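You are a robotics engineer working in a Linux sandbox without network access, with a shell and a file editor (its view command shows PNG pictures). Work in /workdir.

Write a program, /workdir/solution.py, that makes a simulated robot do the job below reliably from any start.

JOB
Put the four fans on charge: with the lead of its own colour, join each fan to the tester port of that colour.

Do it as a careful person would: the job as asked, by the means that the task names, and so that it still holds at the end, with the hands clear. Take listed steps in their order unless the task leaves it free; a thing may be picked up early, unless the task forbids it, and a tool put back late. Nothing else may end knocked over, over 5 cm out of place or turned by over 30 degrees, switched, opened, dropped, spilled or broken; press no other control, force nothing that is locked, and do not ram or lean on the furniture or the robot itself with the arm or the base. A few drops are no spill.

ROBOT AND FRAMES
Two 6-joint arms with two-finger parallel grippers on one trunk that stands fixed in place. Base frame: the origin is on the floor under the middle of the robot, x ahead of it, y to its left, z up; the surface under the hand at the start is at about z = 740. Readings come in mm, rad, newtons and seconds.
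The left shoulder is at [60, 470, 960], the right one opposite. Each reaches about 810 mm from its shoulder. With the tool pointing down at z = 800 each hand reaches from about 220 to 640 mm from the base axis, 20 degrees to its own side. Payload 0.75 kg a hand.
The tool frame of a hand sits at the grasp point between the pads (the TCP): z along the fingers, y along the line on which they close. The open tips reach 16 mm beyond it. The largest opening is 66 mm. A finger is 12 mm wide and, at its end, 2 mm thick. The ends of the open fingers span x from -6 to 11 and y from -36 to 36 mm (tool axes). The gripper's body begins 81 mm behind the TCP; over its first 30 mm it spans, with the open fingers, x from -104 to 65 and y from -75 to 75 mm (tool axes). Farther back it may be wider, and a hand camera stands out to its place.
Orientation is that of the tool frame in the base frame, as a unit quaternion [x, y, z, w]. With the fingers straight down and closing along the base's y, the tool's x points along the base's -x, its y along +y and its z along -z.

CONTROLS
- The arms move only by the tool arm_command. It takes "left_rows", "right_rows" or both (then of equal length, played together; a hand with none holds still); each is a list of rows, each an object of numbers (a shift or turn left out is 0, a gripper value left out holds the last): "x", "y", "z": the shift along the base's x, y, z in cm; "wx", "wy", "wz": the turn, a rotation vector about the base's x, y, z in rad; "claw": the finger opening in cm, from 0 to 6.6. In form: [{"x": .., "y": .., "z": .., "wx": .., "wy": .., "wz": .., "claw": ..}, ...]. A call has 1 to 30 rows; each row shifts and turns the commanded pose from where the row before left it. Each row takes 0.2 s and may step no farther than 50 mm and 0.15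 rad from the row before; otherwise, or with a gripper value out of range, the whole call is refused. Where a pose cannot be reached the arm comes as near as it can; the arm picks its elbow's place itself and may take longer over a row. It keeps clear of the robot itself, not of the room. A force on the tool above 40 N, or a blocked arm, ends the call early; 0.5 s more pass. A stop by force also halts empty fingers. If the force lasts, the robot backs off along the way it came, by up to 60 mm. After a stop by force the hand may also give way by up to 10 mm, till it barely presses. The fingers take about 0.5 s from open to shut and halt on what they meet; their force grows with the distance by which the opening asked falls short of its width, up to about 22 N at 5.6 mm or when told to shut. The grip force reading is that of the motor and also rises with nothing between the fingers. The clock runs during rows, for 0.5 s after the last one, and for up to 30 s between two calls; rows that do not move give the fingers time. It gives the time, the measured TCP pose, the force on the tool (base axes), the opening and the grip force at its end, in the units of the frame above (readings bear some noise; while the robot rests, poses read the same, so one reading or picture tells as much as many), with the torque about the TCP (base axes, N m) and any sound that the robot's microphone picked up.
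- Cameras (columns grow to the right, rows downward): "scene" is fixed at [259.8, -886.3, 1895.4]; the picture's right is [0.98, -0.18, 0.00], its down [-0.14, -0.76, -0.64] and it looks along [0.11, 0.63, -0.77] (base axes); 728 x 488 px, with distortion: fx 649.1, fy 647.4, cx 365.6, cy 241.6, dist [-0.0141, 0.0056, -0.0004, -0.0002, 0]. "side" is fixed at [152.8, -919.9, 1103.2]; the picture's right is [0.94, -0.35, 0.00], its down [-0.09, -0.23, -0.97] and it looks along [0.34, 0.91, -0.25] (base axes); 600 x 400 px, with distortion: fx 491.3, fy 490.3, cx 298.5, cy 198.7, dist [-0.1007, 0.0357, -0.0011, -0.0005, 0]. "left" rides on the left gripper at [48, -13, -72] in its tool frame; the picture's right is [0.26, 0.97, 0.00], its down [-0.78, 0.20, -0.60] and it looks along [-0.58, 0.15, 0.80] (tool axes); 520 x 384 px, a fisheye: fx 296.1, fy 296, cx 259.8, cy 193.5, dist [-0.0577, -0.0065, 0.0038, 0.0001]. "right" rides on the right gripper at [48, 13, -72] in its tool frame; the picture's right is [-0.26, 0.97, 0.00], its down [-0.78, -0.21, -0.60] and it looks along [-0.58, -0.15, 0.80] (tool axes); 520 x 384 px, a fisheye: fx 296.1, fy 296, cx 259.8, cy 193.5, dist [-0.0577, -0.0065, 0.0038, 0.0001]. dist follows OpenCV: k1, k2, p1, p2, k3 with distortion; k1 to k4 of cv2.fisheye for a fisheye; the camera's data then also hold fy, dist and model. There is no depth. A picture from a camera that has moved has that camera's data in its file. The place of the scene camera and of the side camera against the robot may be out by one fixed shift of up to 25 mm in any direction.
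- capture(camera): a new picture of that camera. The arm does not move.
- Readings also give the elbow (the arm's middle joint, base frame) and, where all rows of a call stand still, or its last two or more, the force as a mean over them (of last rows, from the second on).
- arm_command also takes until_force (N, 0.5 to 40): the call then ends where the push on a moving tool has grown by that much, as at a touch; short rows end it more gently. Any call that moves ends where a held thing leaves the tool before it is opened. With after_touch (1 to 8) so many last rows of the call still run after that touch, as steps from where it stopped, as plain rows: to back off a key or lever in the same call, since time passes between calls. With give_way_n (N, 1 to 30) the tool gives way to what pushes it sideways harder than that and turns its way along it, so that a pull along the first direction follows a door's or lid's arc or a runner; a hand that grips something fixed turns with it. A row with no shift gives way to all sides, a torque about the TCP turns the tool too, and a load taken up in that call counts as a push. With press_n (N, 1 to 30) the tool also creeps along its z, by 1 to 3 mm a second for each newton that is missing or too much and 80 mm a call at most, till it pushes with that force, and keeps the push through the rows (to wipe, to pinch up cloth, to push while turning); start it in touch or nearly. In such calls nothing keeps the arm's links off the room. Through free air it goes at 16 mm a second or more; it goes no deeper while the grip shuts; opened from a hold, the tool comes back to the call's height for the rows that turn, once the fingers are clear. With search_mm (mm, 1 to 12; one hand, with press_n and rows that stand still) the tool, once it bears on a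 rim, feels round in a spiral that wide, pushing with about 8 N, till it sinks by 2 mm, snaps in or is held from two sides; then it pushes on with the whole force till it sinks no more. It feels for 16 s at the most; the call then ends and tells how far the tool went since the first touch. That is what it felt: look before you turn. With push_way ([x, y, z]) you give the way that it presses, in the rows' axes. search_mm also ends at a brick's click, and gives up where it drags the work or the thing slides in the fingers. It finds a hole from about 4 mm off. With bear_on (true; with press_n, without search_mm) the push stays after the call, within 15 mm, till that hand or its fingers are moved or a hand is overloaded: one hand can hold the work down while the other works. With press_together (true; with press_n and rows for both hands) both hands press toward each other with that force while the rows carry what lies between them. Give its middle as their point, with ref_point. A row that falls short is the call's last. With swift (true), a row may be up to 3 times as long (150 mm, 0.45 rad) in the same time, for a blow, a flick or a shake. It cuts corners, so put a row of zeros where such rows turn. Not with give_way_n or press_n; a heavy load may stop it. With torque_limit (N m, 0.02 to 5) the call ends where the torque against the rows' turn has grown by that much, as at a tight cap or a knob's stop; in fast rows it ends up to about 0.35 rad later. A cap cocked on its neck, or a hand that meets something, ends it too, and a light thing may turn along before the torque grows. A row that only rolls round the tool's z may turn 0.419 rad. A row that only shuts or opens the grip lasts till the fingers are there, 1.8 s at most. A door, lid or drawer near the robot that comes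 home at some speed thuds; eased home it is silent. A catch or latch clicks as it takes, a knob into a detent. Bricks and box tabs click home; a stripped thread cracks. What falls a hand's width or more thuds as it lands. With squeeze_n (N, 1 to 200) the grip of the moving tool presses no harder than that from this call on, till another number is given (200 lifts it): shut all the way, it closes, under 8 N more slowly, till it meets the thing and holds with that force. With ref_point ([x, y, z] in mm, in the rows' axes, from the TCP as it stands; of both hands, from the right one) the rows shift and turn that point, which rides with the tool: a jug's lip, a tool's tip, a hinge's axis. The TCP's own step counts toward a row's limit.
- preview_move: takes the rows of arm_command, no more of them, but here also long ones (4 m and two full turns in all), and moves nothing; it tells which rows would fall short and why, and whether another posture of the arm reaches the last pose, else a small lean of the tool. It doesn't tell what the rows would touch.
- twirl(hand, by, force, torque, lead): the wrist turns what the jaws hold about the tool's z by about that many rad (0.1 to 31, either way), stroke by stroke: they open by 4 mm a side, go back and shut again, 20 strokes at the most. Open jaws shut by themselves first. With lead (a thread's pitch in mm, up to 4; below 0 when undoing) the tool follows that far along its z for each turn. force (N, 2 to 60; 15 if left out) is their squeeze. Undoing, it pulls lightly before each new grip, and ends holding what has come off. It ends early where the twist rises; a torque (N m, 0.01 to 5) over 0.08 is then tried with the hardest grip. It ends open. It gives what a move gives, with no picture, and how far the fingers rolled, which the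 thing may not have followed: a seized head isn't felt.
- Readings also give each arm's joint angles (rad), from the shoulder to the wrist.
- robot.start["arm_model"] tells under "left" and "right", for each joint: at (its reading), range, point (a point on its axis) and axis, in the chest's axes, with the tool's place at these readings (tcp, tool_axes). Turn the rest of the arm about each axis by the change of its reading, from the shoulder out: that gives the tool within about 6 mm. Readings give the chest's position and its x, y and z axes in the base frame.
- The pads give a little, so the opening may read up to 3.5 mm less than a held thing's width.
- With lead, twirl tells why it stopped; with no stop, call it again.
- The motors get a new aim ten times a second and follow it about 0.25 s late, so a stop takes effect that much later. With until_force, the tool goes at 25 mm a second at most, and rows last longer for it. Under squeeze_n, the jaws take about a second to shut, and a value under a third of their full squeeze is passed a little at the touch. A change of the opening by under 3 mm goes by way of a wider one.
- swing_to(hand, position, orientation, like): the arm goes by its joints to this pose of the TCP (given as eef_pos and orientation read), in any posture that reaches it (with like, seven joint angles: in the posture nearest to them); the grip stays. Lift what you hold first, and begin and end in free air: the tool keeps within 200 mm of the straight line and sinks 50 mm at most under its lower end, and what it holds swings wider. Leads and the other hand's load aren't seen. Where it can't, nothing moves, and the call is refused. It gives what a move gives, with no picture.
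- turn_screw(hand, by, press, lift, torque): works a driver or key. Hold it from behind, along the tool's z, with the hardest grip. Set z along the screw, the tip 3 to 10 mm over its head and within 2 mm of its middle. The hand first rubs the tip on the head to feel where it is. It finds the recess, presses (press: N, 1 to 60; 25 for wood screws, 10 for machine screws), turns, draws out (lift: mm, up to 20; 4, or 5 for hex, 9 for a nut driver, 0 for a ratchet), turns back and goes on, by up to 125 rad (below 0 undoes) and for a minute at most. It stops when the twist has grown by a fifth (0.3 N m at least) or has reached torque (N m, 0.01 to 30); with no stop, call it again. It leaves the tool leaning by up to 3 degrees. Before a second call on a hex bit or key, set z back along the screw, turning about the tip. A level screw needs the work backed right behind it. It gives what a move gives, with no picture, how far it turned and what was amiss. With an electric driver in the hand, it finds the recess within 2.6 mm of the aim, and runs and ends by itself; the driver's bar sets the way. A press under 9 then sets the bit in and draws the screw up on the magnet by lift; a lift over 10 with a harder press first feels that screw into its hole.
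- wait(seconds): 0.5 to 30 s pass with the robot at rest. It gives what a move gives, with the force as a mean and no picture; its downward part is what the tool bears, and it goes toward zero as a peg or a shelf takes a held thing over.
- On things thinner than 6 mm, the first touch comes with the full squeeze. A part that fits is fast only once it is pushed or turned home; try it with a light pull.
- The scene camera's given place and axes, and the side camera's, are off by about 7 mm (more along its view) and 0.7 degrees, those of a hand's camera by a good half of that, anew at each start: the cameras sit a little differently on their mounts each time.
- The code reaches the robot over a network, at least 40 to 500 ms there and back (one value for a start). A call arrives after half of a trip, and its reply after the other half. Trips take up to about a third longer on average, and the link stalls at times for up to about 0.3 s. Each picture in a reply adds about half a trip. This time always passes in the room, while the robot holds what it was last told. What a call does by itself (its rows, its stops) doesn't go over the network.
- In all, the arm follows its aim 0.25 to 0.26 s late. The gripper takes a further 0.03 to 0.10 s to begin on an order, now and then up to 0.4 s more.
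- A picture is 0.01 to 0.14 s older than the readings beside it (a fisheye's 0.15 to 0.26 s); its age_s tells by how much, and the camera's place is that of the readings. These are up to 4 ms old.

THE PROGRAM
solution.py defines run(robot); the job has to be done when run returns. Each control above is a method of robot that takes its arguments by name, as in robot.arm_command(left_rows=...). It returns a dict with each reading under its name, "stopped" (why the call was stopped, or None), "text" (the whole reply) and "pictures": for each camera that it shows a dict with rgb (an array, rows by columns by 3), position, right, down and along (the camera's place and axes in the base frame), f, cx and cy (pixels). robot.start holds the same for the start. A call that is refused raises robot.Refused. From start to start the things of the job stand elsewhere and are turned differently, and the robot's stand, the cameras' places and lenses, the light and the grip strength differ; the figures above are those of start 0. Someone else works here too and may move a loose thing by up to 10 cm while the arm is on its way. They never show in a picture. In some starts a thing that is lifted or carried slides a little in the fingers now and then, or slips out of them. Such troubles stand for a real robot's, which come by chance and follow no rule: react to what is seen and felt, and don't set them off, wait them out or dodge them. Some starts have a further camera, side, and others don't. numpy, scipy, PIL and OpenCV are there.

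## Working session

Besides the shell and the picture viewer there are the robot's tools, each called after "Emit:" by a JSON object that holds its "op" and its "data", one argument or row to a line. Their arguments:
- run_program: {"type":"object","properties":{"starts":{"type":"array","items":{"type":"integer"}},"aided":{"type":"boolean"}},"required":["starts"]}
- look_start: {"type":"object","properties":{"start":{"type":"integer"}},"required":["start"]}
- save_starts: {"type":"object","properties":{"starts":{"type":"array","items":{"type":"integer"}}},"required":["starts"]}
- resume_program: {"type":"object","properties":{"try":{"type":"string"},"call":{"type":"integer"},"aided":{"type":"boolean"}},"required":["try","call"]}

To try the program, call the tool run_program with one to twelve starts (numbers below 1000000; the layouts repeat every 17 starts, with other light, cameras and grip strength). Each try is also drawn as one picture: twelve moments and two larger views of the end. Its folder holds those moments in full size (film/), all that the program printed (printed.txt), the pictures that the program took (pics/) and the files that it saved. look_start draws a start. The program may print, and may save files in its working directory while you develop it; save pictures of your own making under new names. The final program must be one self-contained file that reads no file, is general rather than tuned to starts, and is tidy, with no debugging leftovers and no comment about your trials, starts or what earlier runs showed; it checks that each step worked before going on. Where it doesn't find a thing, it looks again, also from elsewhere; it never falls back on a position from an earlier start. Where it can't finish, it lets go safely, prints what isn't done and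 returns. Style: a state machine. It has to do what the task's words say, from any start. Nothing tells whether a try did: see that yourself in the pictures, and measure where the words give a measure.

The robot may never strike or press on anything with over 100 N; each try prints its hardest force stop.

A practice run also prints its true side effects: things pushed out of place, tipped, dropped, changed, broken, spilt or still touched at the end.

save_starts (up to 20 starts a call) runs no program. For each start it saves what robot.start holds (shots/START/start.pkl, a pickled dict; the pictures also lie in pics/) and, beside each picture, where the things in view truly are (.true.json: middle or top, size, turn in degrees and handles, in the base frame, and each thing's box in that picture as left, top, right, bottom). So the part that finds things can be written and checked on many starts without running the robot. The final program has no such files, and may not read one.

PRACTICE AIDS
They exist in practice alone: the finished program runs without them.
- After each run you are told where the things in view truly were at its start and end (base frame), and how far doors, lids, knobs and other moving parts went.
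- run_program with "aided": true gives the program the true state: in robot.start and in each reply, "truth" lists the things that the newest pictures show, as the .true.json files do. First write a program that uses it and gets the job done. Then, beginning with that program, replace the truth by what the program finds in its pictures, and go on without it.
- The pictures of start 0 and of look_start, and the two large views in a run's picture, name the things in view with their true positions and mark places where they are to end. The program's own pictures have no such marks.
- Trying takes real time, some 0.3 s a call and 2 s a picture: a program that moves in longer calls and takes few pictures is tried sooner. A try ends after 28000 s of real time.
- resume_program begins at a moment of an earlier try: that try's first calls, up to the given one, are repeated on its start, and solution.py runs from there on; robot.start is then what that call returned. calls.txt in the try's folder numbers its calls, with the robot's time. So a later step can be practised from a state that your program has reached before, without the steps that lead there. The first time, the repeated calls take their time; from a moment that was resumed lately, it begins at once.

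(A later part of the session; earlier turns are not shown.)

```bash
cd /workdir && cat src/f_find.py src/g_skills.py
```

```text
# ---------------------------------------------------------------- finding things

def spread(*deviations):
    return np.diag(np.square(deviations))


def find_mount(shots, mount):
    """The camera's true pose on the hand, from pictures of the fingers at known openings."""
    grid = np.stack(np.meshgrid(*[np.arange(-13, 13.1)] * 3), -1).reshape(-1, 3)
    score = 0
    for view, opening in shots:
        edges = finger_edges(opening)
        normals = edges.outline(view, mount)[1]
        pixels = view.project(edges.point - grid[:, None], mount)
        light = np.log(cv2.GaussianBlur(view.image.mean(2), (0, 0), 1) + 0.05)
        score = score + (sample(light, pixels + 3 * normals) - sample(light, pixels - 3 * normals)).sum(1)
    mount, covariance = shifted(mount, grid[score.argmax()]), spread(3, 3, 3, 0.005, 0.005, 0.005)
    shares = []
    for view, opening in shots:
        fit = fit_edges(view, finger_edges(opening), lambda step: nudged(mount, step), covariance,
                        (5, 3, 2, 2), np.ones_like(view.usable))
        mount = nudged(mount, fit.step)
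        covariance = np.linalg.inv(np.linalg.inv(covariance) + 0.5 * fit.information)
        shares.append(fit.matched.mean())
    return mount if np.mean(shares) > 0.6 else None


def find_plates(view):
    """The middle pixel of each port's plate that shows whole: a coloured rectangle on black."""
    plates = {}
    for colour in HUES:
        for contour in cv2.findContours(view.colour_mask(colour), cv2.RETR_EXTERNAL, cv2.CHAIN_APPROX_NONE)[0]:
            if len(contour) < 40 or not sample(view.usable, contour[:, 0], smooth=False).all():
                continue
            middle = view.on_plane(contour[:, 0].mean(0), 2, PORT_Z)
            outline = view.on_plane(contour[:, 0], 0, middle[0])
            width, height = np.ptp(outline[:, 1:], axis=0)
            fill = cv2.contourArea(outline[:, 1:].astype(np.float32)) / max(width * height, 1)
            around = sample(view.hsv, view.project(middle + 1.3 * (outline - middle)))[:, 2]
            if 26 < width < 54 and 20 < height < 48 and fill > 0.7 and np.percentile(around, 70) < 0.5:
                plates[colour] = view.project(0.5 * (outline.min(0) + outline.max(0)))
    return plates


def read_fan_colour(view, y):
    """The colour of the fan at this place, or None if it does not show clearly."""
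    face = view.hull_mask([box_corners(HANDLE_XS[:1], (y - 10, y + 10), (115, HEAD_Z + 10))])
    counts = {colour: int((view.colour_mask(colour, 0.17) & face & view.usable).sum()) for colour in HUES}
    first, second = sorted(counts, key=counts.get, reverse=True)[:2]
    return first if counts[first] > 0.3 * face.sum() + 40 + 3 * counts[second] else None


def lying(place, yaw, shape):
    return frame(turn(yaw * Z), (place[0], place[1], shape.height / 2))


def table_grid(middle, half, pitch):
    steps = np.arange(-half, half + 0.01, pitch)
    return np.stack(np.meshgrid(middle[0] + steps, middle[1] + steps, [4.5]), -1)[:, :, 0]


def plug_seeds(view, mask):
    """Places on the table where the colour lies too broad to be cable."""
    eye = view.pose[:3, 3]
    points = table_grid(eye + 0.5 * eye[2] * view.pose[:3, 2], 1.8 * eye[2], 1.0)
    flat = sample(mask, view.project(points), smooth=False)
    flat &= np.linalg.norm(points - eye, axis=-1) < 2.4 * eye[2]
    depth = cv2.GaussianBlur(cv2.distanceTransform(flat, cv2.DIST_L2, 5), (0, 0), 1.2)
    seeds = []
    while depth.max() > 4.2 and len(seeds) < 8:
        row, column = np.unravel_index(depth.argmax(), depth.shape)
        seeds.append(points[row, column])
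        cv2.circle(depth, (int(column), int(row)), 11, 0, -1)
    return seeds


def rough_plug_poses(view, evidence, seed):
    """The places and headings near a seed at which a plug's outline suits the colour best."""
    shape = PLUGS["narrow"]._replace(width=14.5)
    patch = sample(evidence, view.project(table_grid(seed, 46, 1.0)))
    slant = (seed - view.pose[:3, 3])[:2] / view.pose[2, 3]
    results = []
    for yaw in np.radians(np.arange(0, 360, 10)):
        parts = []
        for solid in (plug_body(shape), plug_sleeve(shape)):
            points = solid @ turn(yaw * Z).T
            corners = np.round((points[:, :2] + points[:, 2:] * slant + 36) * 16).astype(np.int32)
            parts.append(cv2.fillConvexPoly(np.zeros((73, 73), np.uint8), cv2.convexHull(corners), 1, shift=4))
        body, sleeve = parts
        template = np.where(body, 1, np.where(sleeve, 2, np.where(grown(body, 4) > grown(sleeve, 2), -0.7, 0)))
        scores = cv2.matchTemplate(patch, template.astype(np.float32), cv2.TM_CCORR)
        row, column = np.unravel_index(scores.argmax(), scores.shape)
        results.append((scores.max(), seed[:2] + (column - 10, row - 10), yaw))
    first = max(results, key=lambda result: result[0])
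    second = max((r for r in results if abs(wrap(r[2] - first[2])) > 0.6), key=lambda result: result[0])
    return [first[1:], second[1:]]


def fit_plug(view, colour, kind, pose, covariance, reaches, mask, camera=None, hidden=0.4):
    """Fit a plug's outline to its colour, starting from a pose. The score tells how well it suits the picture."""
    shape, camera = PLUGS[kind], view.pose if camera is None else camera
    step = np.zeros(6)
    for stage in (reaches, (2, 2)):
        local = inverse(nudged(pose, step)) @ camera
        edges = plug_edges(shape, colour, local[:3, 3])
        usable = view.usable & (1 - view.hull_mask([plug_sleeve(shape)], local, margin=2))
        fit = fit_edges(view, edges, lambda s: inverse(nudged(pose, s)) @ camera, covariance, stage, usable, step, mask)
        step = fit.step
    local = inverse(nudged(pose, step)) @ camera
    body, sleeve = (view.hull_mask([solid], local) for solid in (plug_body(shape), plug_sleeve(shape)))
    filled = [((part & mask & view.usable).sum() + 1) / ((part & view.usable).sum() + 2)
              for part in (body, sleeve > grown(body, 1))]
    outline = fit.matched.sum() / max(fit.seen.sum(), (1 - hidden) * len(fit.seen))
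    score = outline * min(1, filled[0] / 0.85) ** 2 * min(1, 0.25 + filled[1])
    return Plug(colour, kind, nudged(pose, step), score, np.linalg.norm(local[:3, 3]))


def find_plugs(view, colour, open_table):
    """The plugs of this colour that lie on the open table in this picture, the clearest first."""
    mask = view.lead_mask(colour) & open_table
    evidence = (2.0 * mask - open_table).astype(np.float32)
    covariance = spread(3, 3, 1.2, 0.02, 0.02, 0.12)
    found = []
    for seed in plug_seeds(view, mask):
        if any(plug.score > 0.8 and np.linalg.norm(carry(inverse(plug.pose), seed) / (20, 9, 99)) < 1 for plug in found):
            continue
        scale = view.focal[0] / np.linalg.norm(seed - view.pose[:3, 3])
        found += [fit_plug(view, colour, kind, lying(place, yaw, shape), covariance, (2 + 1.5 * scale, 2 + 0.5 * scale), mask)
                  for place, yaw in rough_plug_poses(view, evidence, seed) for kind, shape in PLUGS.items()]
    plugs = []
    for plug in sorted(found, key=lambda plug: -plug.score):
        if plug.score > 0.4 and all(gap_between(plug.pose, other.pose) > 12 for other in plugs):
            plugs.append(plug)
    return plugs




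def fit_held_plug(view, held, mount):
    """The plug in the fingers as this picture shows it. It is told from the paler fans by its own saturation."""
    camera = inverse(held.pose) @ mount
    around = view.hull_mask([plug_body(PLUGS[held.kind])], camera, margin=8) & view.usable & view.lead_mask(held.colour)
    mask = view.colour_mask(held.colour, 0.82 * np.percentile(np.r_[view.hsv[around > 0, 1], 0.5], 75))

    def fit(start):
        return fit_plug(view, *held[:2], start, spread(2, 0.4, 1, 0.015, 0.06, 0.015), (8, 4), mask, camera, hidden=0.65)

    best = fit(np.eye(4))
    if best.score < 0.8:
        starts = [frame(turn(pitch * Y), (x, 0, z)) for x, z, pitch in product((-6, 0, 6), (-4, 0, 4), (-0.3, 0, 0.3))]
        other = max(map(fit, starts), key=lambda plug: plug.score)
        best = other if other.score > best.score + 0.12 else best
    # The plug's distance shows only by its size, so a small change along the line of sight is mostly noise.
    rise, sight = best.pose[2, 3], camera[:3, 3]
    view.rise = rise
    noise = 0.6 * rise / max(sight[2], 25) * sight if abs(rise) < 2.2 else 0
    return best._replace(pose=held.pose @ shifted(best.pose, -noise))


class TableMap:
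    """What the hand cameras have shown of the table: where the plugs lie and where each lead runs."""

    PITCH = 5.0
    SURE_DISTANCE = 180.0  # From farther off, the two ends of a lead can be mistaken for each other.

    def __init__(self, room):
        self.room = room
        xs, ys = np.arange(-230, 301, self.PITCH), np.arange(-600, 601, self.PITCH)
        self.cells = np.stack(np.meshgrid(xs, ys, [2.0]), -1)[:, :, 0]
        self.open = room.distance(self.cells.reshape(-1, 3)).reshape(len(ys), len(xs)) > 0
        self.unseen = self.open.copy()
        self.traces = {colour: np.zeros_like(self.open) for colour in HUES}
        self.plugs = []
        self.hints = {}

    def distances(self, place):
        return np.linalg.norm(self.cells[..., :2] - place[:2], axis=-1)

    def cell_of(self, place):
        return np.unravel_index(self.distances(place).argmin(), self.open.shape)

    def note(self, view, usable):
        open_table = usable & (1 - view.hull_mask(bench_solids(), margin=2))
        eye, pixels = view.pose[:3, 3], view.project(self.cells)
        shown = sample(open_table, pixels, smooth=False) > 0
        shown &= np.linalg.norm(self.cells - eye, axis=-1) < min(420, 2.3 * eye[2])
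        clear = cv2.erode(shown.astype(np.uint8), disc(5)) > 0
        self.unseen &= ~clear
        for colour in HUES:
            self.traces[colour][shown] = sample(grown(view.lead_mask(colour), 2), pixels, smooth=False)[shown]
            if any((colour, kind) not in self.room.seated for kind in PLUGS):
                found = find_plugs(view, colour, open_table)[:2]
                self.forget(lambda old: old.colour == colour and (
                    clear[self.cell_of(old.pose[:3, 3])] or any(gap_between(old.pose, new.pose) < 12 for new in found)))
                self.plugs = found + self.plugs

    def forget(self, stale):
        """Drop the sightings that are stale, and keep their places as hints for the next search."""
        self.hints.update({plug[:2]: plug.pose[:3, 3] for plug in reversed(self.plugs) if stale(plug)})
        self.plugs = [plug for plug in self.plugs if not stale(plug)]

    def find(self, colour, kind):
        """The newest sighting of this plug, or else one that may have been taken for the lead's other end."""
        plugs = [plug for plug in self.plugs if plug.colour == colour]
        others = sum(plug.kind != kind for plug in plugs) + ((colour, OTHER_END[kind]) in self.room.seated)
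        fitting = [plug for plug in plugs if plug.kind == kind or others > 1 and plug.distance > self.SURE_DISTANCE]
        return min(fitting, key=lambda plug: plug.kind != kind, default=None)

    def likeliest(self, missing, start):
        """The unseen spot where these plugs are likeliest to be, or None. It counts as seen from now on."""
        weights = np.zeros(self.open.shape, np.float32)
        for colour, kind in missing:
            weight = 0.05 + (cv2.distanceTransform(1 - self.traces[colour].astype(np.uint8), cv2.DIST_L2, 3) < 14)
            if (colour, kind) in self.hints:
                weight = weight + 6 * np.exp(-0.5 * (self.distances(self.hints[colour, kind]) / 70) ** 2)
            weights += weight * (self.room.slack(Plug(colour, kind, None), self.cells) > -90)
        weights = cv2.GaussianBlur(weights * self.unseen, (0, 0), 12) * self.unseen / (400 + self.distances(start))
        if weights.max() <= 0:
            return None
        spot = self.cells.reshape(-1, 3)[weights.argmax()]
        self.unseen &= self.distances(spot) > 45
        return spot

    def free_radius(self, plug):
        """How far each cell is from other leads, from other plugs and from the edge of the open table."""
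        taken = ~self.open | np.any([trace for colour, trace in self.traces.items() if colour != plug.colour], 0)
        for other in self.plugs:
            taken |= self.distances(other.pose[:3, 3]) < 20
        return self.PITCH * cv2.distanceTransform(np.pad(1 - taken.astype(np.uint8), 1), cv2.DIST_L2, 5)[1:-1, 1:-1]

    def neighbours(self, plug):
        return [other for other in self.plugs if gap_between(other.pose, plug.pose) > 9]

    def hems_in(self, plug, opening):
        """Whether another plug lies where the fingers have to come down."""
        beside = np.linspace(PLUGS[plug.kind].width / 2, opening / 2 + 2, 4)
        points = carry(plug.pose, box_corners((-9, -3, 3), np.r_[-beside, beside], [0]))
        return any((np.abs(carry(inverse(other.pose), points)) < (21, PLUGS[other.kind].width / 2, 9)).all(1).any()
                   for other in self.neighbours(plug))
# ---------------------------------------------------------------- getting about and taking bearings

PARK_HEIGHT, CRUISE_HEIGHT = 290.0, 170.0

# Fingertips, heading and lean of the left hand; the right hand's are mirrored.
CALIBRATION_VIEWS = [((-110, 90, 110), 0.0, LEAN), ((-90, 200, 120), -0.44, 0.17), ((-100, 60, 150), 0.44, 0.35)]


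class Surveyor:
    """Moves the arms about and finds out where the bench stands."""

    def __init__(self, robot):
        self.robot = robot
        self.arms = {side: Arm(robot, side) for side in ("left", "right")}
        self.bench_place, self.room = None, None
        self.port_colours, self.fan_colours = None, [None] * len(FAN_YS)

    def parking_pose(self, arm):
        return arm.calibration.bench @ hand_pose((300, arm.sign * 420, TABLE_Z + PARK_HEIGHT))

    def clear_start(self, arm):
        """Rise above the fans, wherever they stand, and go to the arm's own side."""
        raised = shifted(arm.pose, max(0, PARK_HEIGHT - arm.tip[2]) * Z)
        arm.move(raised, self.parking_pose(arm))

    def park(self, arm):
        goal = self.parking_pose(arm)
        return gap_between(arm.pose, goal) < 70 or any(self.go(arm, goal, CRUISE_HEIGHT, 66) for _ in range(3))

    def travel(self, arm, goal, height=CRUISE_HEIGHT, opening=None):
        """Go to a pose by a free way, with the other arm parked. Tells whether the arm got there."""
        parked = all(self.park(other) for other in self.arms.values() if other is not arm)
        return parked and self.go(arm, goal, height, opening)

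    def go(self, arm, goal, height, opening):
        arm.slop = np.eye(4)
        path = self.room.route(arm, goal, max(arm.opening, opening or 0), height)
        return path is not None and arm.follow(path, opening, stride=30 if arm.held else 40, rest=1)

    def calibrate(self, arm):
        """Find the camera on the hand and the bench in the camera, then refine both from further poses."""
        if not (any(self.measure_mount(arm) for _ in range(3)) and self.find_bench(arm)):
            return False
        for (x, y, z), yaw, lean in CALIBRATION_VIEWS:
            if self.travel(arm, hand_pose((x, arm.sign * y, z), arm.sign * yaw, lean), z):
                self.track(arm, arm.look(), (10, 6, 3, 2, 2))
        return True

    def measure_mount(self, arm):
        shots = []
        for opening in (30, 66):
            arm.grip(opening)
            shots.append((arm.look(), arm.opening))
        mount = find_mount(shots, arm.read_mount)
        if mount is not None:
            arm.mount = mount
        return mount is not None

    def find_bench(self, arm):
        """Sweep the camera along the table until all the ports have shown, and take a first bearing."""
        arm.calibration.reset(TABLE_Z * Z)
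        arm.slop = np.eye(4)
        middle = 50 if self.bench_place is None else self.bench_place[1]
        places = {}
        for aside in (20, -70, 120, -160, 220, 20):
            arm.move(hand_pose((295, middle + arm.sign * aside, 160), 0, np.radians(34)), rest=1)
            view = arm.look()
            plates = find_plates(view)
            places.update({colour: view.on_plane(pixel, 2, PORT_Z) for colour, pixel in plates.items()})
            if len(places) == len(PORT_YS):
                self.port_colours = sorted(places, key=lambda colour: -places[colour][1])
                self.bench_place = np.mean(list(places.values()), 0) * (1, 1, 0) + TABLE_Z * Z
                self.room = Room(STAND_EDGE - self.bench_place[0])
            if self.port_colours and len(plates) >= 2 and self.take_bearing(arm, view, plates):
                return True
        return False

    def take_bearing(self, arm, view, plates):
        points = np.array([(0, PORT_YS[self.port_colours.index(colour)], PORT_Z) for colour in plates])
        pixels = np.array(list(plates.values()))
        calibration = arm.calibration
        calibration.reset(self.bench_place)
        pose, jacobian = calibration.predict(arm.angles, view.read_tool, arm.mount)
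        root = np.linalg.cholesky(jacobian @ calibration.covariance @ jacobian.T)
        result = least_squares(lambda u: np.r_[(view.project(points, nudged(pose, root @ u)) - pixels).ravel(), u],
                               np.zeros(6))
        view.pose = nudged(pose, root @ result.x)
        if result.cost < 40:
            self.read_fans(view)
            if self.track(arm, view, (12, 8, 4, 2, 2), root @ result.x):
                return True
        calibration.reset(TABLE_Z * Z)
        return False

    def read_fans(self, view):
        self.fan_colours = [colour or read_fan_colour(view, y) for colour, y in zip(self.fan_colours, FAN_YS)]

    def track(self, arm, view, reaches=(5, 3, 2, 2), start=None):
        """Find the camera's true pose from the edges of the bench, and learn from it."""
        calibration = arm.calibration
        pose, jacobian = calibration.predict(arm.angles, view.read_tool, arm.mount)
        covariance = jacobian @ calibration.covariance @ jacobian.T + calibration.SLOP
        edges = bench_edges(pose[:3, 3], self.port_colours, self.fan_colours)
        fit = fit_edges(view, edges, lambda step: nudged(pose, step), covariance, reaches, self.past_plugs(arm, view), start)
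        view.edges, view.fit = edges, fit
        if fit.matched.sum() < max(30, 0.55 * fit.seen.sum()):
            return False
        calibration.update(jacobian, fit.information, fit.pull)
        view.pose = nudged(pose, fit.step)
        arm.slop = inverse(calibration.true_pose(arm.angles, view.read_tool)) @ view.pose @ inverse(arm.mount)
        self.read_fans(view)
        return True

    def past_plugs(self, arm, view):
        """The part of a picture that no plug in a socket or in the fingers hides."""
        plugs = list(self.room.seated.values())
        if arm.held:
            plugs.append(arm.held._replace(pose=view.pose @ inverse(arm.mount) @ arm.held.pose))
        return view.usable & (1 - view.hull_mask([solid for plug in plugs for solid in plug_solids(plug, 35)], margin=3))

    def seat_of(self, colour, kind):
        """The pose of a plug in its socket."""
        ys, colours = (PORT_YS, self.port_colours) if kind == "wide" else (FAN_YS, self.fan_colours)
        return seated_pose(kind, ys[colours.index(colour)])

    def fan_shift(self, arm, view, colour):
        """How far a fan's socket is from its usual place: the fan stands loose in its holder."""
        edges = bench_edges(view.pose[:3, 3], self.port_colours, [c if c == colour else None for c in self.fan_colours])
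        edges.items = [item for item in edges.items if item[-1].split()[0] in ("handle", "socket", "head")]
        seat = self.seat_of(colour, "narrow")
        fit = fit_edges(view, edges.done(), lambda step: seat @ inverse(nudged(seat, step)) @ view.pose,
                        spread(1.5, 1.5, 0.5, 0.02, 0.03, 0.03), (6, 4, 2, 2), self.past_plugs(arm, view))
        view.fan = edges, fit, seat @ inverse(nudged(seat, fit.step)) @ view.pose
        mouth = PLUGS["narrow"].length / 2 * X
        return carry(nudged(seat, fit.step), mouth) - carry(seat, mouth)
```

```bash
cd /workdir && cat src/h_hands.py src/i_job.py
```

```text
# ---------------------------------------------------------------- handling the plugs

SQUEEZE = 0.9  # By so much the opening reads less than the width of a held plug.
CARRY_HEIGHTS = {"wide": 70.0, "narrow": CRUISE_HEIGHT}
CARRIER = hand_pose((0, 0, 0), 0, LEAN)


class Worker(Surveyor):
    """The things that a hand can do with a plug. Each tells whether it worked."""

    map = None

    def look(self, arm):
        view = arm.look()
        self.map.note(view, self.past_plugs(arm, view))

    def look_at(self, spot):
        for arm in sorted(self.arms.values(), key=lambda arm: np.linalg.norm(arm.shoulder - spot)):
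            pose = self.room.viewpoint(arm, spot)
            if pose is not None and self.travel(arm, pose, opening=66):
                return self.look(arm)

    def search(self, wanted, looks):
        """Look at the likeliest places until these plugs have all shown."""
        self.map.unseen = self.map.open.copy()
        spot = min((arm.tip for arm in self.arms.values()), key=lambda tip: tip[2])
        for _ in range(looks):
            spot = self.map.likeliest([key for key in wanted if not self.map.find(*key)], spot)
            if spot is None:
                break
            self.look_at(spot)

    def arms_for(self, colour, kind):
        """The arms that reach this plug's socket."""
        pose = shifted(CARRIER, self.seat_of(colour, kind)[:3, 3] + (-GRIP_BEHIND, 0, -PLUGS[kind].height / 2))
        return [arm for arm in self.arms.values() if all(arm.posture_for(shifted(pose, x * X)) is not None for x in (-75, 6))]

    def plugging_grip(self, plug):
        return cheapest(self.room.plugging_grip(arm, plug) for arm in self.arms_for(*plug[:2]))

    def any_grip(self, plug, opening):
        return cheapest(self.room.any_grip(arm, plug, opening) for arm in self.arms.values()
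                        if np.linalg.norm(plug.pose[:3, 3] - arm.shoulder) < 800)

    def straddle(self, grip, plug):
        """Bring the open fingers down on both sides of a plug. Gives the plug as it then shows, or None."""
        arm = grip.arm
        hold = inverse(footprint(plug.pose)) @ grip.pose
        for _ in range(3):
            goal = footprint(plug.pose) @ hold
            if not arm.come_down(goal, 0 if level_of(plug) > TESTER_TOP + 10 else 1.5):
                return None
            view = arm.look()
            plug = fit_plug(view, *plug[:3], spread(3, 3, 0.5, 0.03, 0.05, 0.1), (14, 8, 4), view.lead_mask(plug.colour))
            view.plug = plug
            if plug.score < 0.4:
                return None
            along, aside, up = carry(inverse(footprint(plug.pose)), arm.tip) - carry(hold, TIP)
            if -5 < along < 3.5 and abs(aside) < (grip.opening - PLUGS[plug.kind].width) / 2 - 1.5 and up < 3.5:
                return plug
            arm.move(shifted(arm.pose, 22 * Z), touching=True)
        return None

    def grasp(self, arm, plug):
        """Shut the fingers on the plug between them and lift it. Its width tells that it is the right one."""
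        if not arm.grip(0, rest=3) or abs(arm.opening + SQUEEZE - PLUGS[plug.kind].width) > 1.4:
            return False
        across = arm.pose[:3, 1] * np.sign(arm.pose[:3, 1] @ plug.pose[:3, 1])
        place = plug.pose[:3, 3] - across * ((plug.pose[:3, 3] - arm.tip) @ across)
        place[2] = carry(arm.pose, finger_points(arm.opening))[:, 2].min() + PLUGS[plug.kind].height / 2 + 0.2
        pose = frame(turn(np.arctan2(-across[0], across[1]) * Z), place)
        arm.held = plug._replace(pose=inverse(arm.pose) @ pose)
        self.map.forget(lambda other: gap_between(other.pose, plug.pose) < 9)
        arm.move(hover_over(arm.pose), stride=15)
        return self.still_holds(arm)

    def still_holds(self, arm):
        """Whether the fingers have anything between them. If not, the plug is to be sought below them."""
        if arm.held and arm.opening < 2:
            self.map.hints[arm.held[:2]] = arm.tip
            self.let_go(arm, 30)
        return arm.held is not None

    def let_go(self, arm, opening):
        """Open the fingers and draw them off. The lead's other end may have been dragged along meanwhile."""
        if arm.held:
            colour, arm.held = arm.held.colour, None
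            self.map.forget(lambda plug: plug.colour == colour)
        arm.grip(opening)
        arm.move(hover_over(arm.pose), stride=20)

    def holds_well(self, arm, view):
        """Whether this picture shows the plug sitting in the fingers so that it can be plugged in."""
        plug = view.held = fit_held_plug(view, arm.held, arm.mount)
        if plug.score > 0.45:
            arm.held = plug
        ahead, _, height, _, pitch, _ = step_to(CARRIER @ arm.held.pose, np.eye(4))
        whole = abs(arm.opening + SQUEEZE - PLUGS[plug.kind].width) < 1.4
        return whole and -4.3 < ahead < 11 and -1 < height < 11 and -0.22 < pitch < 0.33

    def plugging_pose(self, arm, place):
        """The tool pose with the held plug's nose at a place, and as straight as the room under the heads allows."""
        askew = step_to(CARRIER @ arm.held.pose, np.eye(4))[3:]
        rotation = turn(-np.clip(askew, (-0.04, -0.06, -0.05), (0.04, 0.2, 0.05))) @ CARRIER[:3, :3]
        return frame(rotation, place - rotation @ nose_of(arm.held))

    def mouth_of(self, plug):
        return carry(self.seat_of(*plug[:2]), PLUGS[plug.kind].length / 2 * X)

    def waiting_pose(self, arm):
        return self.plugging_pose(arm, self.mouth_of(arm.held) - 62 * X)

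    def bring_to_socket(self, arm):
        return self.travel(arm, self.waiting_pose(arm), CARRY_HEIGHTS[arm.held.kind])

    def back_off(self, arm):
        arm.relax()
        arm.move(shifted(arm.pose, -20 * X), stride=5, touching=True)
        arm.move(self.waiting_pose(arm), stride=15, rest=1)

    def line_up(self, arm, offset):
        """Come up to the socket and measure where it is. Gives the place that the nose has to enter, or None."""
        mouth = self.mouth_of(arm.held) + offset
        if not (arm.run_up(self.plugging_pose(arm, mouth - 22 * X), -30 * X) and arm.creep(nose_of(arm.held), mouth - 12 * X)):
            return None
        view = arm.look()
        if not (self.track(arm, view) and self.holds_well(arm, view)):
            return None
        return mouth + self.fan_shift(arm, view, arm.held.colour) if arm.held.kind == "narrow" else mouth

    def push_home(self, arm, mouth):
        """Creep into the socket and push ever harder till the plug snaps in; give up where it bears on the rim."""
        nose, idle_force = nose_of(arm.held), arm.force[0]
        arm.snapped = False
        if not all(arm.creep(nose, mouth + depth * X) for depth in (-6, -1.5, 3)):
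            return False
        for _ in range(10):
            entered = carry(arm.pose, nose)[0] - mouth[0] > 2.8
            if arm.snapped or idle_force - arm.force[0] > (26 if entered else 12) or not arm.push(nose, X, 3 * X):
                break
        return arm.snapped

    def leave_in_socket(self, arm):
        plug = Plug(*arm.held[:2], self.seat_of(*arm.held[:2]))
        arm.relax()
        self.let_go(arm, 28)
        arm.move(shifted(arm.pose, (-30, 0, 40)))
        self.room.seated[plug[:2]] = plug

    def draw_out(self, arm):
        """Take the held plug far out to the side and then high up, which draws the other end into the open."""
        side = np.sign(arm.tip[1])
        for place in ((110, side * 540, 70), (-30, side * 540, 430)):
            goals = [shifted(arm.pose, place - arm.tip), hand_pose(place, 0, LEAN), hand_pose(place)]
            goal = next((goal for goal in goals if arm.posture_for(goal) is not None), None)
            if goal is None or not self.travel(arm, goal, place[2]):
                return False
        return True

    def handy_place(self, grip, plug):
        """The hand's pose for laying a plug on a free spot close by where a good plugging grip can be had."""
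        cells, free = self.map.cells[::5, ::5].reshape(-1, 3), self.map.free_radius(plug)[::5, ::5].ravel()
        costs = np.linalg.norm(cells - plug.pose[:3, 3], axis=1) / 150 + np.maximum(0, 50 - free) / 12
        costs += np.maximum(0, 15 - self.room.slack(plug, cells)) + 99 * (np.abs(cells[:, 1]) > 480) + np.maximum(0, cells[:, 0] - 40) / 120
        hand = inverse(shifted(footprint(plug.pose), level_of(plug) * Z)) @ grip.pose
        shape, yaw, inserters = PLUGS[plug.kind], yaw_of(plug.pose), self.arms_for(*plug[:2])
        choices = product(np.flatnonzero((costs < 9) & (free > 15)), np.arange(-8, 8) * np.pi / 8)
        for cell, swing in sorted(choices, key=lambda choice: costs[choice[0]] + 0.8 * abs(choice[1])):
            pose = frame(turn((yaw + swing) * Z), cells[cell] * (1, 1, 0)) @ hand
            pickups = [hand_pose(cells[cell] + ahead * heading(yaw + swing), yaw + swing + skew, LEAN)
                       for ahead, skew in ((0, 0), (15, 0.3), (15, -0.3))]
            if (any(all(self.room.room_at(arm, pickup, shape.width + 17) > 14 for pickup in pickups) for arm in inserters)
                    and self.room.check_grip(grip.arm, pose, grip.opening, 0)):
                return pose
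        return None

    def lay_down(self, arm, pose):
        if not self.travel(arm, hover_over(pose), CARRY_HEIGHTS["wide"]):
            return False
        arm.come_down(pose, -1)
        self.map.hints[arm.held[:2]] = arm.tip
        self.let_go(arm, 28)
        return True

    def drag(self, grip, plug):
        """Press on a plug with shut fingers and slide it to where it has more room."""
        arm, place = grip.arm, plug.pose[:3, 3]
        others = [other.pose[:3, 3] for other in self.map.neighbours(plug)]

        def worth(shift):
            way = place + np.linspace(0.3, 1, 4)[:, None] * shift
            room = min(self.room.room_at(arm, shifted(grip.pose, share * shift), 0) for share in (0.35, 0.7, 1))
            if room < 4 or self.room.distance(way + 3 * Z).min() < 6 or self.room.slack(plug, way[-1]) < -30:
                return -np.inf
            apart = np.min([np.full(4, 45.0)] + [np.linalg.norm(way - other, axis=1) for other in others], 0)
            return min(room, 50) + min(self.room.distance(way[-1:])[0], 70) + apart.mean() + apart.min()

        shift = max((length * heading(yaw) for length in (90, 50) for yaw in np.arange(12) * np.pi / 6), key=worth)
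        if np.isinf(worth(shift)):
            return False
        pressed = shifted(grip.pose, -9 * Z)
        done = (arm.move(shifted(grip.pose, 8 * Z), stride=14) and arm.move(pressed, stride=6, touching=True)
                and arm.move(shifted(pressed, shift), stride=12, touching=True))
        self.map.forget(lambda other: other.colour == plug.colour)
        self.map.hints[plug[:2]] = arm.tip
        arm.move(hover_over(arm.pose), stride=15, touching=True)
        return done
# ---------------------------------------------------------------- the state machine

MOST_SETBACKS = 10
NOSE_OFFSETS = [(0, 0, 0), (0, 0, 0), (0, 0, 1.3), (0, 0, -1.3)]


class Job(Worker):
    """Each state is a method that does one step, checks it and gives the next state."""

    def __init__(self, robot):
        super().__init__(robot)
        self.order = [(colour, kind) for kind in PLUGS for colour in HUES]
        self.setbacks = Counter()
        self.key = self.plug = self.grip = self.purpose = None
        self.inspections = 0

    def setback(self, state, weight=1.0):
        """Go on with a state, unless the plug in hand has used up its tries."""
        self.setbacks[self.key] += weight
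        return state if self.setbacks[self.key] < MOST_SETBACKS or self.grip and self.grip.arm.held else self.choose

    def prepare(self):
        for arm in self.arms.values():
            self.clear_start(arm)
        for arm in self.arms.values():
            if not any(self.calibrate(arm) for _ in range(2)):
                print("The %s hand's camera did not find the tester." % arm.side)
                return self.finish
            self.park(arm)
        if set(self.fan_colours) != set(HUES):
            print("The colours of the fans did not show.")
            return self.finish
        return self.survey

    def survey(self):
        """Find the leads. The wide plugs go first, inner leads before outer; then the narrow ones, topmost first."""
        self.map = TableMap(self.room)
        self.search(self.order, 12)
        ys = {plug.colour: plug.pose[1, 3] for plug in self.map.plugs}
        colours = sorted(HUES, key=lambda colour: (ys.get(colour, 0) < 0, abs(ys.get(colour, np.inf))))
        self.order = [(colour, "wide") for colour in colours] + [(colour, "narrow") for colour in colours[::-1]]
        return self.choose

    def choose(self):
        left = [key for key in self.order if key not in self.room.seated and self.setbacks[key] < MOST_SETBACKS]
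        if not left:
            return self.inspect
        self.key = min(left, key=lambda key: (key[1] == "narrow", self.setbacks[key] // 5))
        return self.find

    def find(self):
        """Look for the plug, and for the other end of its lead, by which it can be drawn out if it is hidden."""
        colour, kind = self.key
        ends = [(colour, end) for end in (kind, OTHER_END[kind]) if (colour, end) not in self.room.seated]
        self.search(ends[:1], 14)
        self.search(ends[1:], 3)
        self.plug = next(filter(None, (self.sighting(*end) for end in ends)), None)
        return self.approach if self.plug else self.setback(self.choose, 3)

    def sighting(self, colour, kind):
        plug = self.map.find(colour, kind)
        return plug and plug._replace(kind=kind)

    def plan(self, plug):
        """The purpose and the grip: plug it in, else lay it elsewhere, else drag it into the open."""
        opening = PLUGS[plug.kind].width + 12
        if not self.map.hems_in(plug, opening):
            grip = plug[:2] == self.key and self.plugging_grip(plug)
            if grip and not self.map.hems_in(plug, grip.opening):
                return self.deliver, grip
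            grip = self.any_grip(plug, opening)
            if grip:
                return self.relocate, grip
        return self.free, self.any_grip(plug, 0)

    def approach(self):
        """Hover over the plug and look at it closely. Someone may have moved it meanwhile."""
        expected = self.plug
        self.purpose, self.grip = self.plan(expected)
        if self.grip is None:
            mate = self.sighting(expected.colour, OTHER_END[expected.kind])
            self.plug = mate if expected[:2] == self.key else None
            if self.plug is None:
                self.map.forget(lambda plug: plug.colour == expected.colour)
            return self.approach if self.plug else self.setback(self.choose, 3)
        arm = self.grip.arm
        if not self.travel(arm, hover_over(self.grip.pose), opening=self.grip.opening or 30):
            return self.setback(self.find)
        self.map.forget(lambda plug: gap_between(plug.pose, expected.pose) < 9)
        self.look(arm)
        self.plug = self.sighting(*expected[:2])
        if self.plug is None:
            return self.setback(self.find, 0.5)
        change = step_to(footprint(self.plug.pose), footprint(expected.pose))
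        if np.linalg.norm(change[:3]) > 14 or abs(change[5]) > 0.2 or self.plan(self.plug)[0] != self.purpose:
            return self.setback(self.approach, 0.5)
        self.grip = self.grip._replace(pose=footprint(self.plug.pose) @ inverse(footprint(expected.pose)) @ self.grip.pose)
        return self.free if self.purpose == self.free else self.pick

    def free(self):
        self.grip.arm.grip(0)
        return self.setback(self.find, 0.5 if self.drag(self.grip, self.plug) else 2)

    def pick(self):
        arm = self.grip.arm
        plug = self.straddle(self.grip, self.plug)
        if plug is None or not self.grasp(arm, plug):
            self.let_go(arm, self.grip.opening)
            self.map.forget(lambda other: other.colour == self.plug.colour)
            return self.setback(self.find)
        other_end = plug.colour, OTHER_END[plug.kind]
        mate = self.sighting(*other_end)
        if other_end not in self.room.seated and not (mate and (self.plugging_grip(mate) or self.any_grip(mate, 26))):
            self.draw_out(arm)
        return self.purpose if self.still_holds(arm) else self.setback(self.find, 0.5)

    def relocate(self):
        """Lay the plug where it can be taken afresh."""
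        arm = self.grip.arm
        pose = self.handy_place(self.grip, self.plug)
        while self.still_holds(arm) and not any(goal is not None and self.lay_down(arm, goal) for goal in (pose, self.grip.pose)):
            if self.still_holds(arm):
                self.let_go(arm, 28)
        return self.setback(self.find, 0.5)

    def deliver(self):
        arm = self.grip.arm
        arrived = self.bring_to_socket(arm)
        if not self.still_holds(arm):
            return self.setback(self.find, 0.5)
        return self.insert if arrived else self.setback(self.relocate)

    def insert(self):
        arm = self.grip.arm
        for offset in NOSE_OFFSETS:
            view = arm.look()
            self.track(arm, view)
            if not self.holds_well(arm, view):
                break
            mouth = self.line_up(arm, offset)
            if mouth is not None and self.push_home(arm, mouth):
                self.leave_in_socket(arm)
                return self.choose
            if not self.still_holds(arm):
                return self.setback(self.find, 0.5)
            self.back_off(arm)
        return self.setback(self.relocate)

    def inspect(self):
        for y in (110, -110):
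            arm = self.arms["left" if y > 0 else "right"]
            for z, lean in ((150, LEAN), (200, 0.1)):
                if self.travel(arm, hand_pose((-70, y, z), 0, lean), 200, opening=66):
                    self.track(arm, arm.look())
        return self.finish

    def finish(self):
        for arm in self.arms.values():
            if self.room:
                self.park(arm)
        for colour, kind in self.order:
            if not self.room or (colour, kind) not in self.room.seated:
                print("Not done: the %s plug of the %s lead is not in its socket." % (kind, colour))
        return None


def run(robot):
    state = Job(robot).prepare
    while state:
        state = state()
```

```bash
cd /workdir && ls dev && cat solution.py && cat dev/harness.py dev/brief.sh dev/ed.py dev/crop.py dev/views.py dev/off.py
```

```text
__pycache__
ba0.pkl
ba0.py
ba004.pkl
ba1.py
ba2.py
base.py
brief.sh
cam.py
caps004.pkl
ck_a.pkl
ck_b.pkl
ck_c.pkl
ck_d.pkl
ck_e.pkl
col.py
crop.py
data.py
ed.py
exp.py
fcs.pkl
fing.py
fing2.py
fing3.py
fr.py
harness.py
kin.py
lib.py
off.py
stiff.py
t1.py
t10.py
t11.py
t12.py
t13.py
t14.py
t15.py
t16.py
t17.py
t18.py
t19.py
t2.py
t20.py
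t21.py
t22.py
t3.py
t4.py
t5.py
t6.py
t7.py
t8.py
t9.py
views.py
vis.py
import sys;sys.path.insert(0,'/workdir/dev')
import harness
def run(robot): harness.main(robot)
"""dev runner: logs states, calls and pictures; pickles the job at every state."""
import sys;sys.path.insert(0,'/workdir/dev')
import lib
from lib import *
import os,time,traceback,copy
def P(p):
    e=Rotation.from_matrix(p[:3,:3]).as_euler('ZYX',degrees=True);return '%s ypr%s'%(p[:3,3].round(1),e.round(1))
def PP(p): return 'None' if p is None else '%s%s %s s%.2f d%d'%(p.colour[0],p.kind[0],P(p.pose),p.score,p.distance)
class Link:
    def __init__(s,robot,n0=0): s.r=robot;s.start=robot.start;s.Refused=robot.Refused;s.n=n0;s.last=robot.start;s.pic=None
    def __getattr__(s,n):
        if n.startswith('__'): raise AttributeError(n)
        def f(**k):
            r=getattr(s.r,n)(**k);s.n+=1
            if 'clock' in r:s.last=r
            if n=='capture':s.pic=r
            if r.get('stopped') or r.get('heard') or 'out of reach' in r.get('text',''):
                print('   !call',s.n,'stopped',r.get('stopped'),'heard',r.get('heard'),'reach' if 'out of reach' in r['text'] else '')
            return r
        return f
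VIEWS=[];STATE=['']
def flush():
    os.makedirs('dbg',exist_ok=True);os.makedirs('views',exist_ok=True)
    while VIEWS:
        v=VIEWS.pop(0);im=bgr(v,2)
        if hasattr(v,'edges'):overlay(v,v.edges,v.pose,v.fit,2,im)
        if hasattr(v,'fan'):overlay(v,v.fan[0],v.fan[2],v.fan[1],2,im)
        for p in getattr(v,'found',[])+([v.plug] if hasattr(v,'plug') else []):draw_plug(im,v,p,2)
        if hasattr(v,'held'):draw_plug(im,v,v.held,2,v.mount)
        cv2.imwrite('dbg/%04d_%s.jpg'%(v.n,v.tag),im,[1,85])
        pickle.dump({k:x for k,x in v.__dict__.items() if k not in('image','hsv','usable','edges','fan')}|{'usable':np.packbits(v.usable)},open('views/%04d_%s.pkl'%(v.n,v.tag),'wb'))
def wrap_(cls,name,after=None,before=None):
    f=getattr(cls,name)
    def g(*a,**k):
        if before:before(*a,**k)
        r=f(*a,**k)
        if after:after(r,*a,**k)
        return r
    g.__name__=name;setattr(cls,name,g)
def instrument():
    def looked(v,arm):
        flush();v.n=arm.robot.n;v.tag=STATE[0];v.mount=arm.mount;v.side=arm.side;v.pic=arm.robot.pic['pictures'][arm.side];v.white=arm.white;v.held0=arm.held;v.opening=arm.opening;v.truth=arm.robot.pic.get('truth');VIEWS.append(v)
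    wrap_(Arm,'look',looked)
    f=lib.find_plugs
    def fp(view,*a,**k):
        r=f(view,*a,**k);view.__dict__.setdefault('found',[]).extend(r);return r
    lib.find_plugs=fp
    wrap_(TableMap,'note',lambda r,m,v,*a:print('  look',v.n,'eye',v.pose[:3,3].round(),' | '.join('%s%s %d,%d,%d s%.2f'%(p.colour[0],p.kind[0],*p.pose[:2,3],np.degrees(yaw_of(p.pose)),p.score) for p in getattr(v,'found',[]))))
    wrap_(Worker,'look_at',before=lambda s,spot:print('  look_at',spot[:2]))
    wrap_(Surveyor,'go',lambda r,s,arm,goal,*a:(not r or gap_between(goal,arm.pose)>12) and print('  go',arm.side,r,'goal',carry(goal,TIP).round(),'miss',step_to(goal,arm.pose)[:3].round(),'q',arm.angles))
    wrap_(Surveyor,'track',lambda r,s,arm,v,*a:(not r or STATE[0]!='prepare') and print('  track',v.n,r,v.fit.matched.sum(),v.fit.seen.sum(),v.fit.step[:3]))
    wrap_(Surveyor,'fan_shift',lambda r,s,arm,v,c:print('  fan',r,v.fan[1].matched.sum(),v.fan[1].seen.sum()))
    wrap_(Worker,'straddle',lambda r,s,g,p:print('  straddle',PP(r),'tip',g.arm.tip,'rel',None if r is None else carry(inverse(footprint(r.pose)),g.arm.tip),'F',g.arm.force))
    wrap_(Worker,'grasp',lambda r,s,arm,p:print('  grasp',r,'w',arm.opening,arm.held and P(CARRIER@arm.held.pose)))
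    wrap_(Worker,'holds_well',lambda r,s,arm,v:print('  held',v.n,r,P(CARRIER@v.held.pose),'s%.2f'%v.held.score,'rise %.1f'%v.rise,'w',arm.opening))
    M=[None];F=open('follow.txt','w',buffering=1);Q=[0]
    def fb(arm,path,*a,**k):Q[0]=np.array(path[-2]) if len(path)>1 else arm.angles
    wrap_(Arm,'follow',lambda r,arm,path,*a,**k:r and not k.get('touching') and print(arm.sign,*np.r_[Q[0],path[-1],arm.aim,arm.angles].round(5),k.get('stride',40),k.get('rest',0),file=F),fb)
    def ph(s,arm,mouth):M[0]=mouth
    def done(r,s,arm,mouth):M[0]=None;print('  push_home',r,'held',arm.held[:2])
    wrap_(Worker,'push_home',done,ph)
    def st(tag):return lambda r,arm,pt,*a,**k:M[0] is not None and print('   ',tag,(carry(arm.pose,pt)-M[0]).round(1),'F',arm.force,'w',arm.opening)
    wrap_(Arm,'creep',st('creep'));wrap_(Arm,'push',st('push'))
    wrap_(Worker,'handy_place',lambda r,s,g,p:print('  handy',None if r is None else (carry(r,TIP).round(),np.degrees(yaw_of(r)+np.pi).round())))
    wrap_(Worker,'draw_out',lambda r,s,a:print('  draw_out',r,a.tip))
    wrap_(Worker,'drag',lambda r,s,g,p:print('  drag',r,'from',p.pose[:2,3],'to',g.arm.tip))
def dump(job,name):
    link=job.robot;job.robot=None
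    for a in job.arms.values():a.robot=None;a.reply={k:v for k,v in a.reply.items() if k!='pictures'}
    pur=job.purpose;job.purpose=pur and pur.__name__
    pickle.dump((job,name),open('ck/%04d.pkl'%link.n,'wb'))
    job.robot=link;job.purpose=pur
    for a in job.arms.values():a.robot=link
def main(robot,resume=None,limit=400,hook=None):
    out=sys.stdout;sys.stdout=open('out.txt','w',buffering=1);os.makedirs('ck',exist_ok=True);instrument();cv2.setNumThreads(1)
    if resume:
        d,n=resume;link=Link(robot,n);job,name=pickle.load(open(glob.glob('/workdir/runs/%03d_start%d'%d if isinstance(d,tuple) else '/workdir/runs/%03d_*'%d)[0]+'/ck/%04d.pkl'%n,'rb'))
        job.robot=link;job.purpose=job.purpose and getattr(job,job.purpose)
        for a in job.arms.values():a.robot=link
        state=getattr(job,name)
    else:
        link=Link(robot);job=Job(link);state=job.prepare
    try:
        for i in range(limit):
            if hook:state=hook(job,state)
            if not state:break
            name=STATE[0]=state.__name__;dump(job,name);t=time.process_time()
            print('== %s call %d t=%.0f'%(name,link.n,link.last['clock']),job.key,'sb %.1f'%job.setbacks[job.key],
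                  ('%s %s %s c%.1f'%(PP(job.plug),job.purpose.__name__,job.grip.arm.side,job.grip.cost) if name in('pick','free') else PP(job.plug) if name=='approach' else ''))
            state=state()
            if time.process_time()-t>6:print('  cpu %.1f'%(time.process_time()-t))
    except Exception:
        traceback.print_exc(file=sys.stdout);out.write(traceback.format_exc()[-400:])
    flush();n=len(job.room.seated) if job.room else -1
    print('END seated',n,'calls',link.n,'t',link.last['clock'],dict(job.setbacks));out.write('seated %d t=%.0f sb=%.1f\n'%(n,link.last['clock'],sum(job.setbacks.values())))
#!/bin/bash
# brief.sh run-pattern : compact log
for d in /workdir/runs/$1*; do echo "#### $(basename $d)"; grep -v "^    creep\|^    push\|  look\|== find\|== approach\|== choose\|track .* True\|== deliver\|== insert\|heard snap\|  fan" $d/out.txt | sed 's/(the readings are.*//; s/stopped stopped in//; s/the force on the tool passed its limit//; s/; the commanded pose.*//; s/  */ /g; s/\[ /[/g' | cut -c1-${2:-150}; done
import re
def sub(f,a,b):
    f='/workdir/src/'+f if '/' not in f else f
    s=open(f).read();assert s.count(a)==1,(f,s.count(a),a);open(f,'w').write(s.replace(a,b))
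def put(f,name,new):
    """replace def/class `name` (top level or method) by new text"""
    f='/workdir/src/'+f if '/' not in f else f
    s=open(f).read();m=list(re.finditer(r'^( *)(def|class) %s\b'%name,s,re.M));assert len(m)==1,(f,name,len(m));m=m[0];ind=len(m.group(1))
    e=re.compile(r'\n+(?= {0,%d}[^ \n)\]])'%ind).search(s,m.end());end=e.start() if e else len(s.rstrip('\n'))
    tail=s[end:]
    if not new.strip():tail=tail.lstrip('\n')
    open(f,'w').write(s[:m.start()]+new.strip('\n')+tail)
import sys,glob,cv2;sys.path.insert(0,'/workdir')
from tools_montage import montage
# crop.py run cols scale x0 y0 x1 y1 calls...
d=glob.glob('/workdir/runs/%s*'%sys.argv[1])[0];cols=int(sys.argv[2]);sc=float(sys.argv[3]);x0,y0,x1,y1=map(int,sys.argv[4:8])
fs=[glob.glob('%s/dbg/%04d_*'%(d,int(n)))[0] for n in sys.argv[8:]]
montage([cv2.imread(f)[y0:y1,x0:x1] for f in fs],'/workdir/v/m.png',cols,sc,labels=[f.split('/')[-1][:-4] for f in fs])
from harness import *
def load(f):
    d=pickle.load(open(f,'rb'));v=View(d['pic'],d['white']);u=d.pop('usable');v.__dict__.update(d);v.usable=np.unpackbits(u).reshape(v.image.shape[:2]);v.name=f.split('runs/')[1].replace('/views/',':')[:-4];return v
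def view(run,n): return load(glob.glob('/workdir/runs/%s*/views/%04d_*'%(run,n))[0])
def held_views(pat):
    for f in sorted(glob.glob('/workdir/runs/%s/views/*.pkl'%pat)):
        if 'insert' in f or 'deliver' in f:
            v=load(f)
            if v.held0:yield v
from exp import *
import json
class Fake:
    def __init__(s,n): s.start=pickle.load(open('/workdir/shots/%d/start.pkl'%n,'rb'))
def truth_of(things):
    fans=[t['centre'] for t in things if t['name']=='hand fan']
    return fans
def layout(n):
    T={}
    for f in glob.glob('/workdir/shots/%d/pics/*.true.json'%n):
        for t in json.load(open(f))['things']:
            T[t['name']+(str(t['centre'][1]) if t['name']=='hand fan' else '')]=t
    fans=[t['centre'] for k,t in T.items() if k.startswith('hand fan')]
    b=np.array([round(np.mean(fans,0)[0])-93.3,round(np.mean(fans,0)[1]/50)*50,740])
    plugs={}
    for k,t in T.items():
        if k.endswith('plug'):
            c,kind=k.split()[:2];yaw=np.radians(t['yaw']+90)
            plugs[c,kind]=lying(np.array(t['centre'])-b+1.5*heading(yaw),yaw,PLUGS[kind])
    return b,plugs
PORTS=['green','purple','blue','yellow'];FANS=['purple','green','yellow','blue']
def sock(c,k): return seated_pose(k,PORT_YS[PORTS.index(c)] if k=='wide' else FAN_YS[FANS.index(c)])
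def put(a,pose):
    a.angles=a.posture_for(pose);a.read_pose=a.chain.pose(a.angles);a.command=a.read_pose
```

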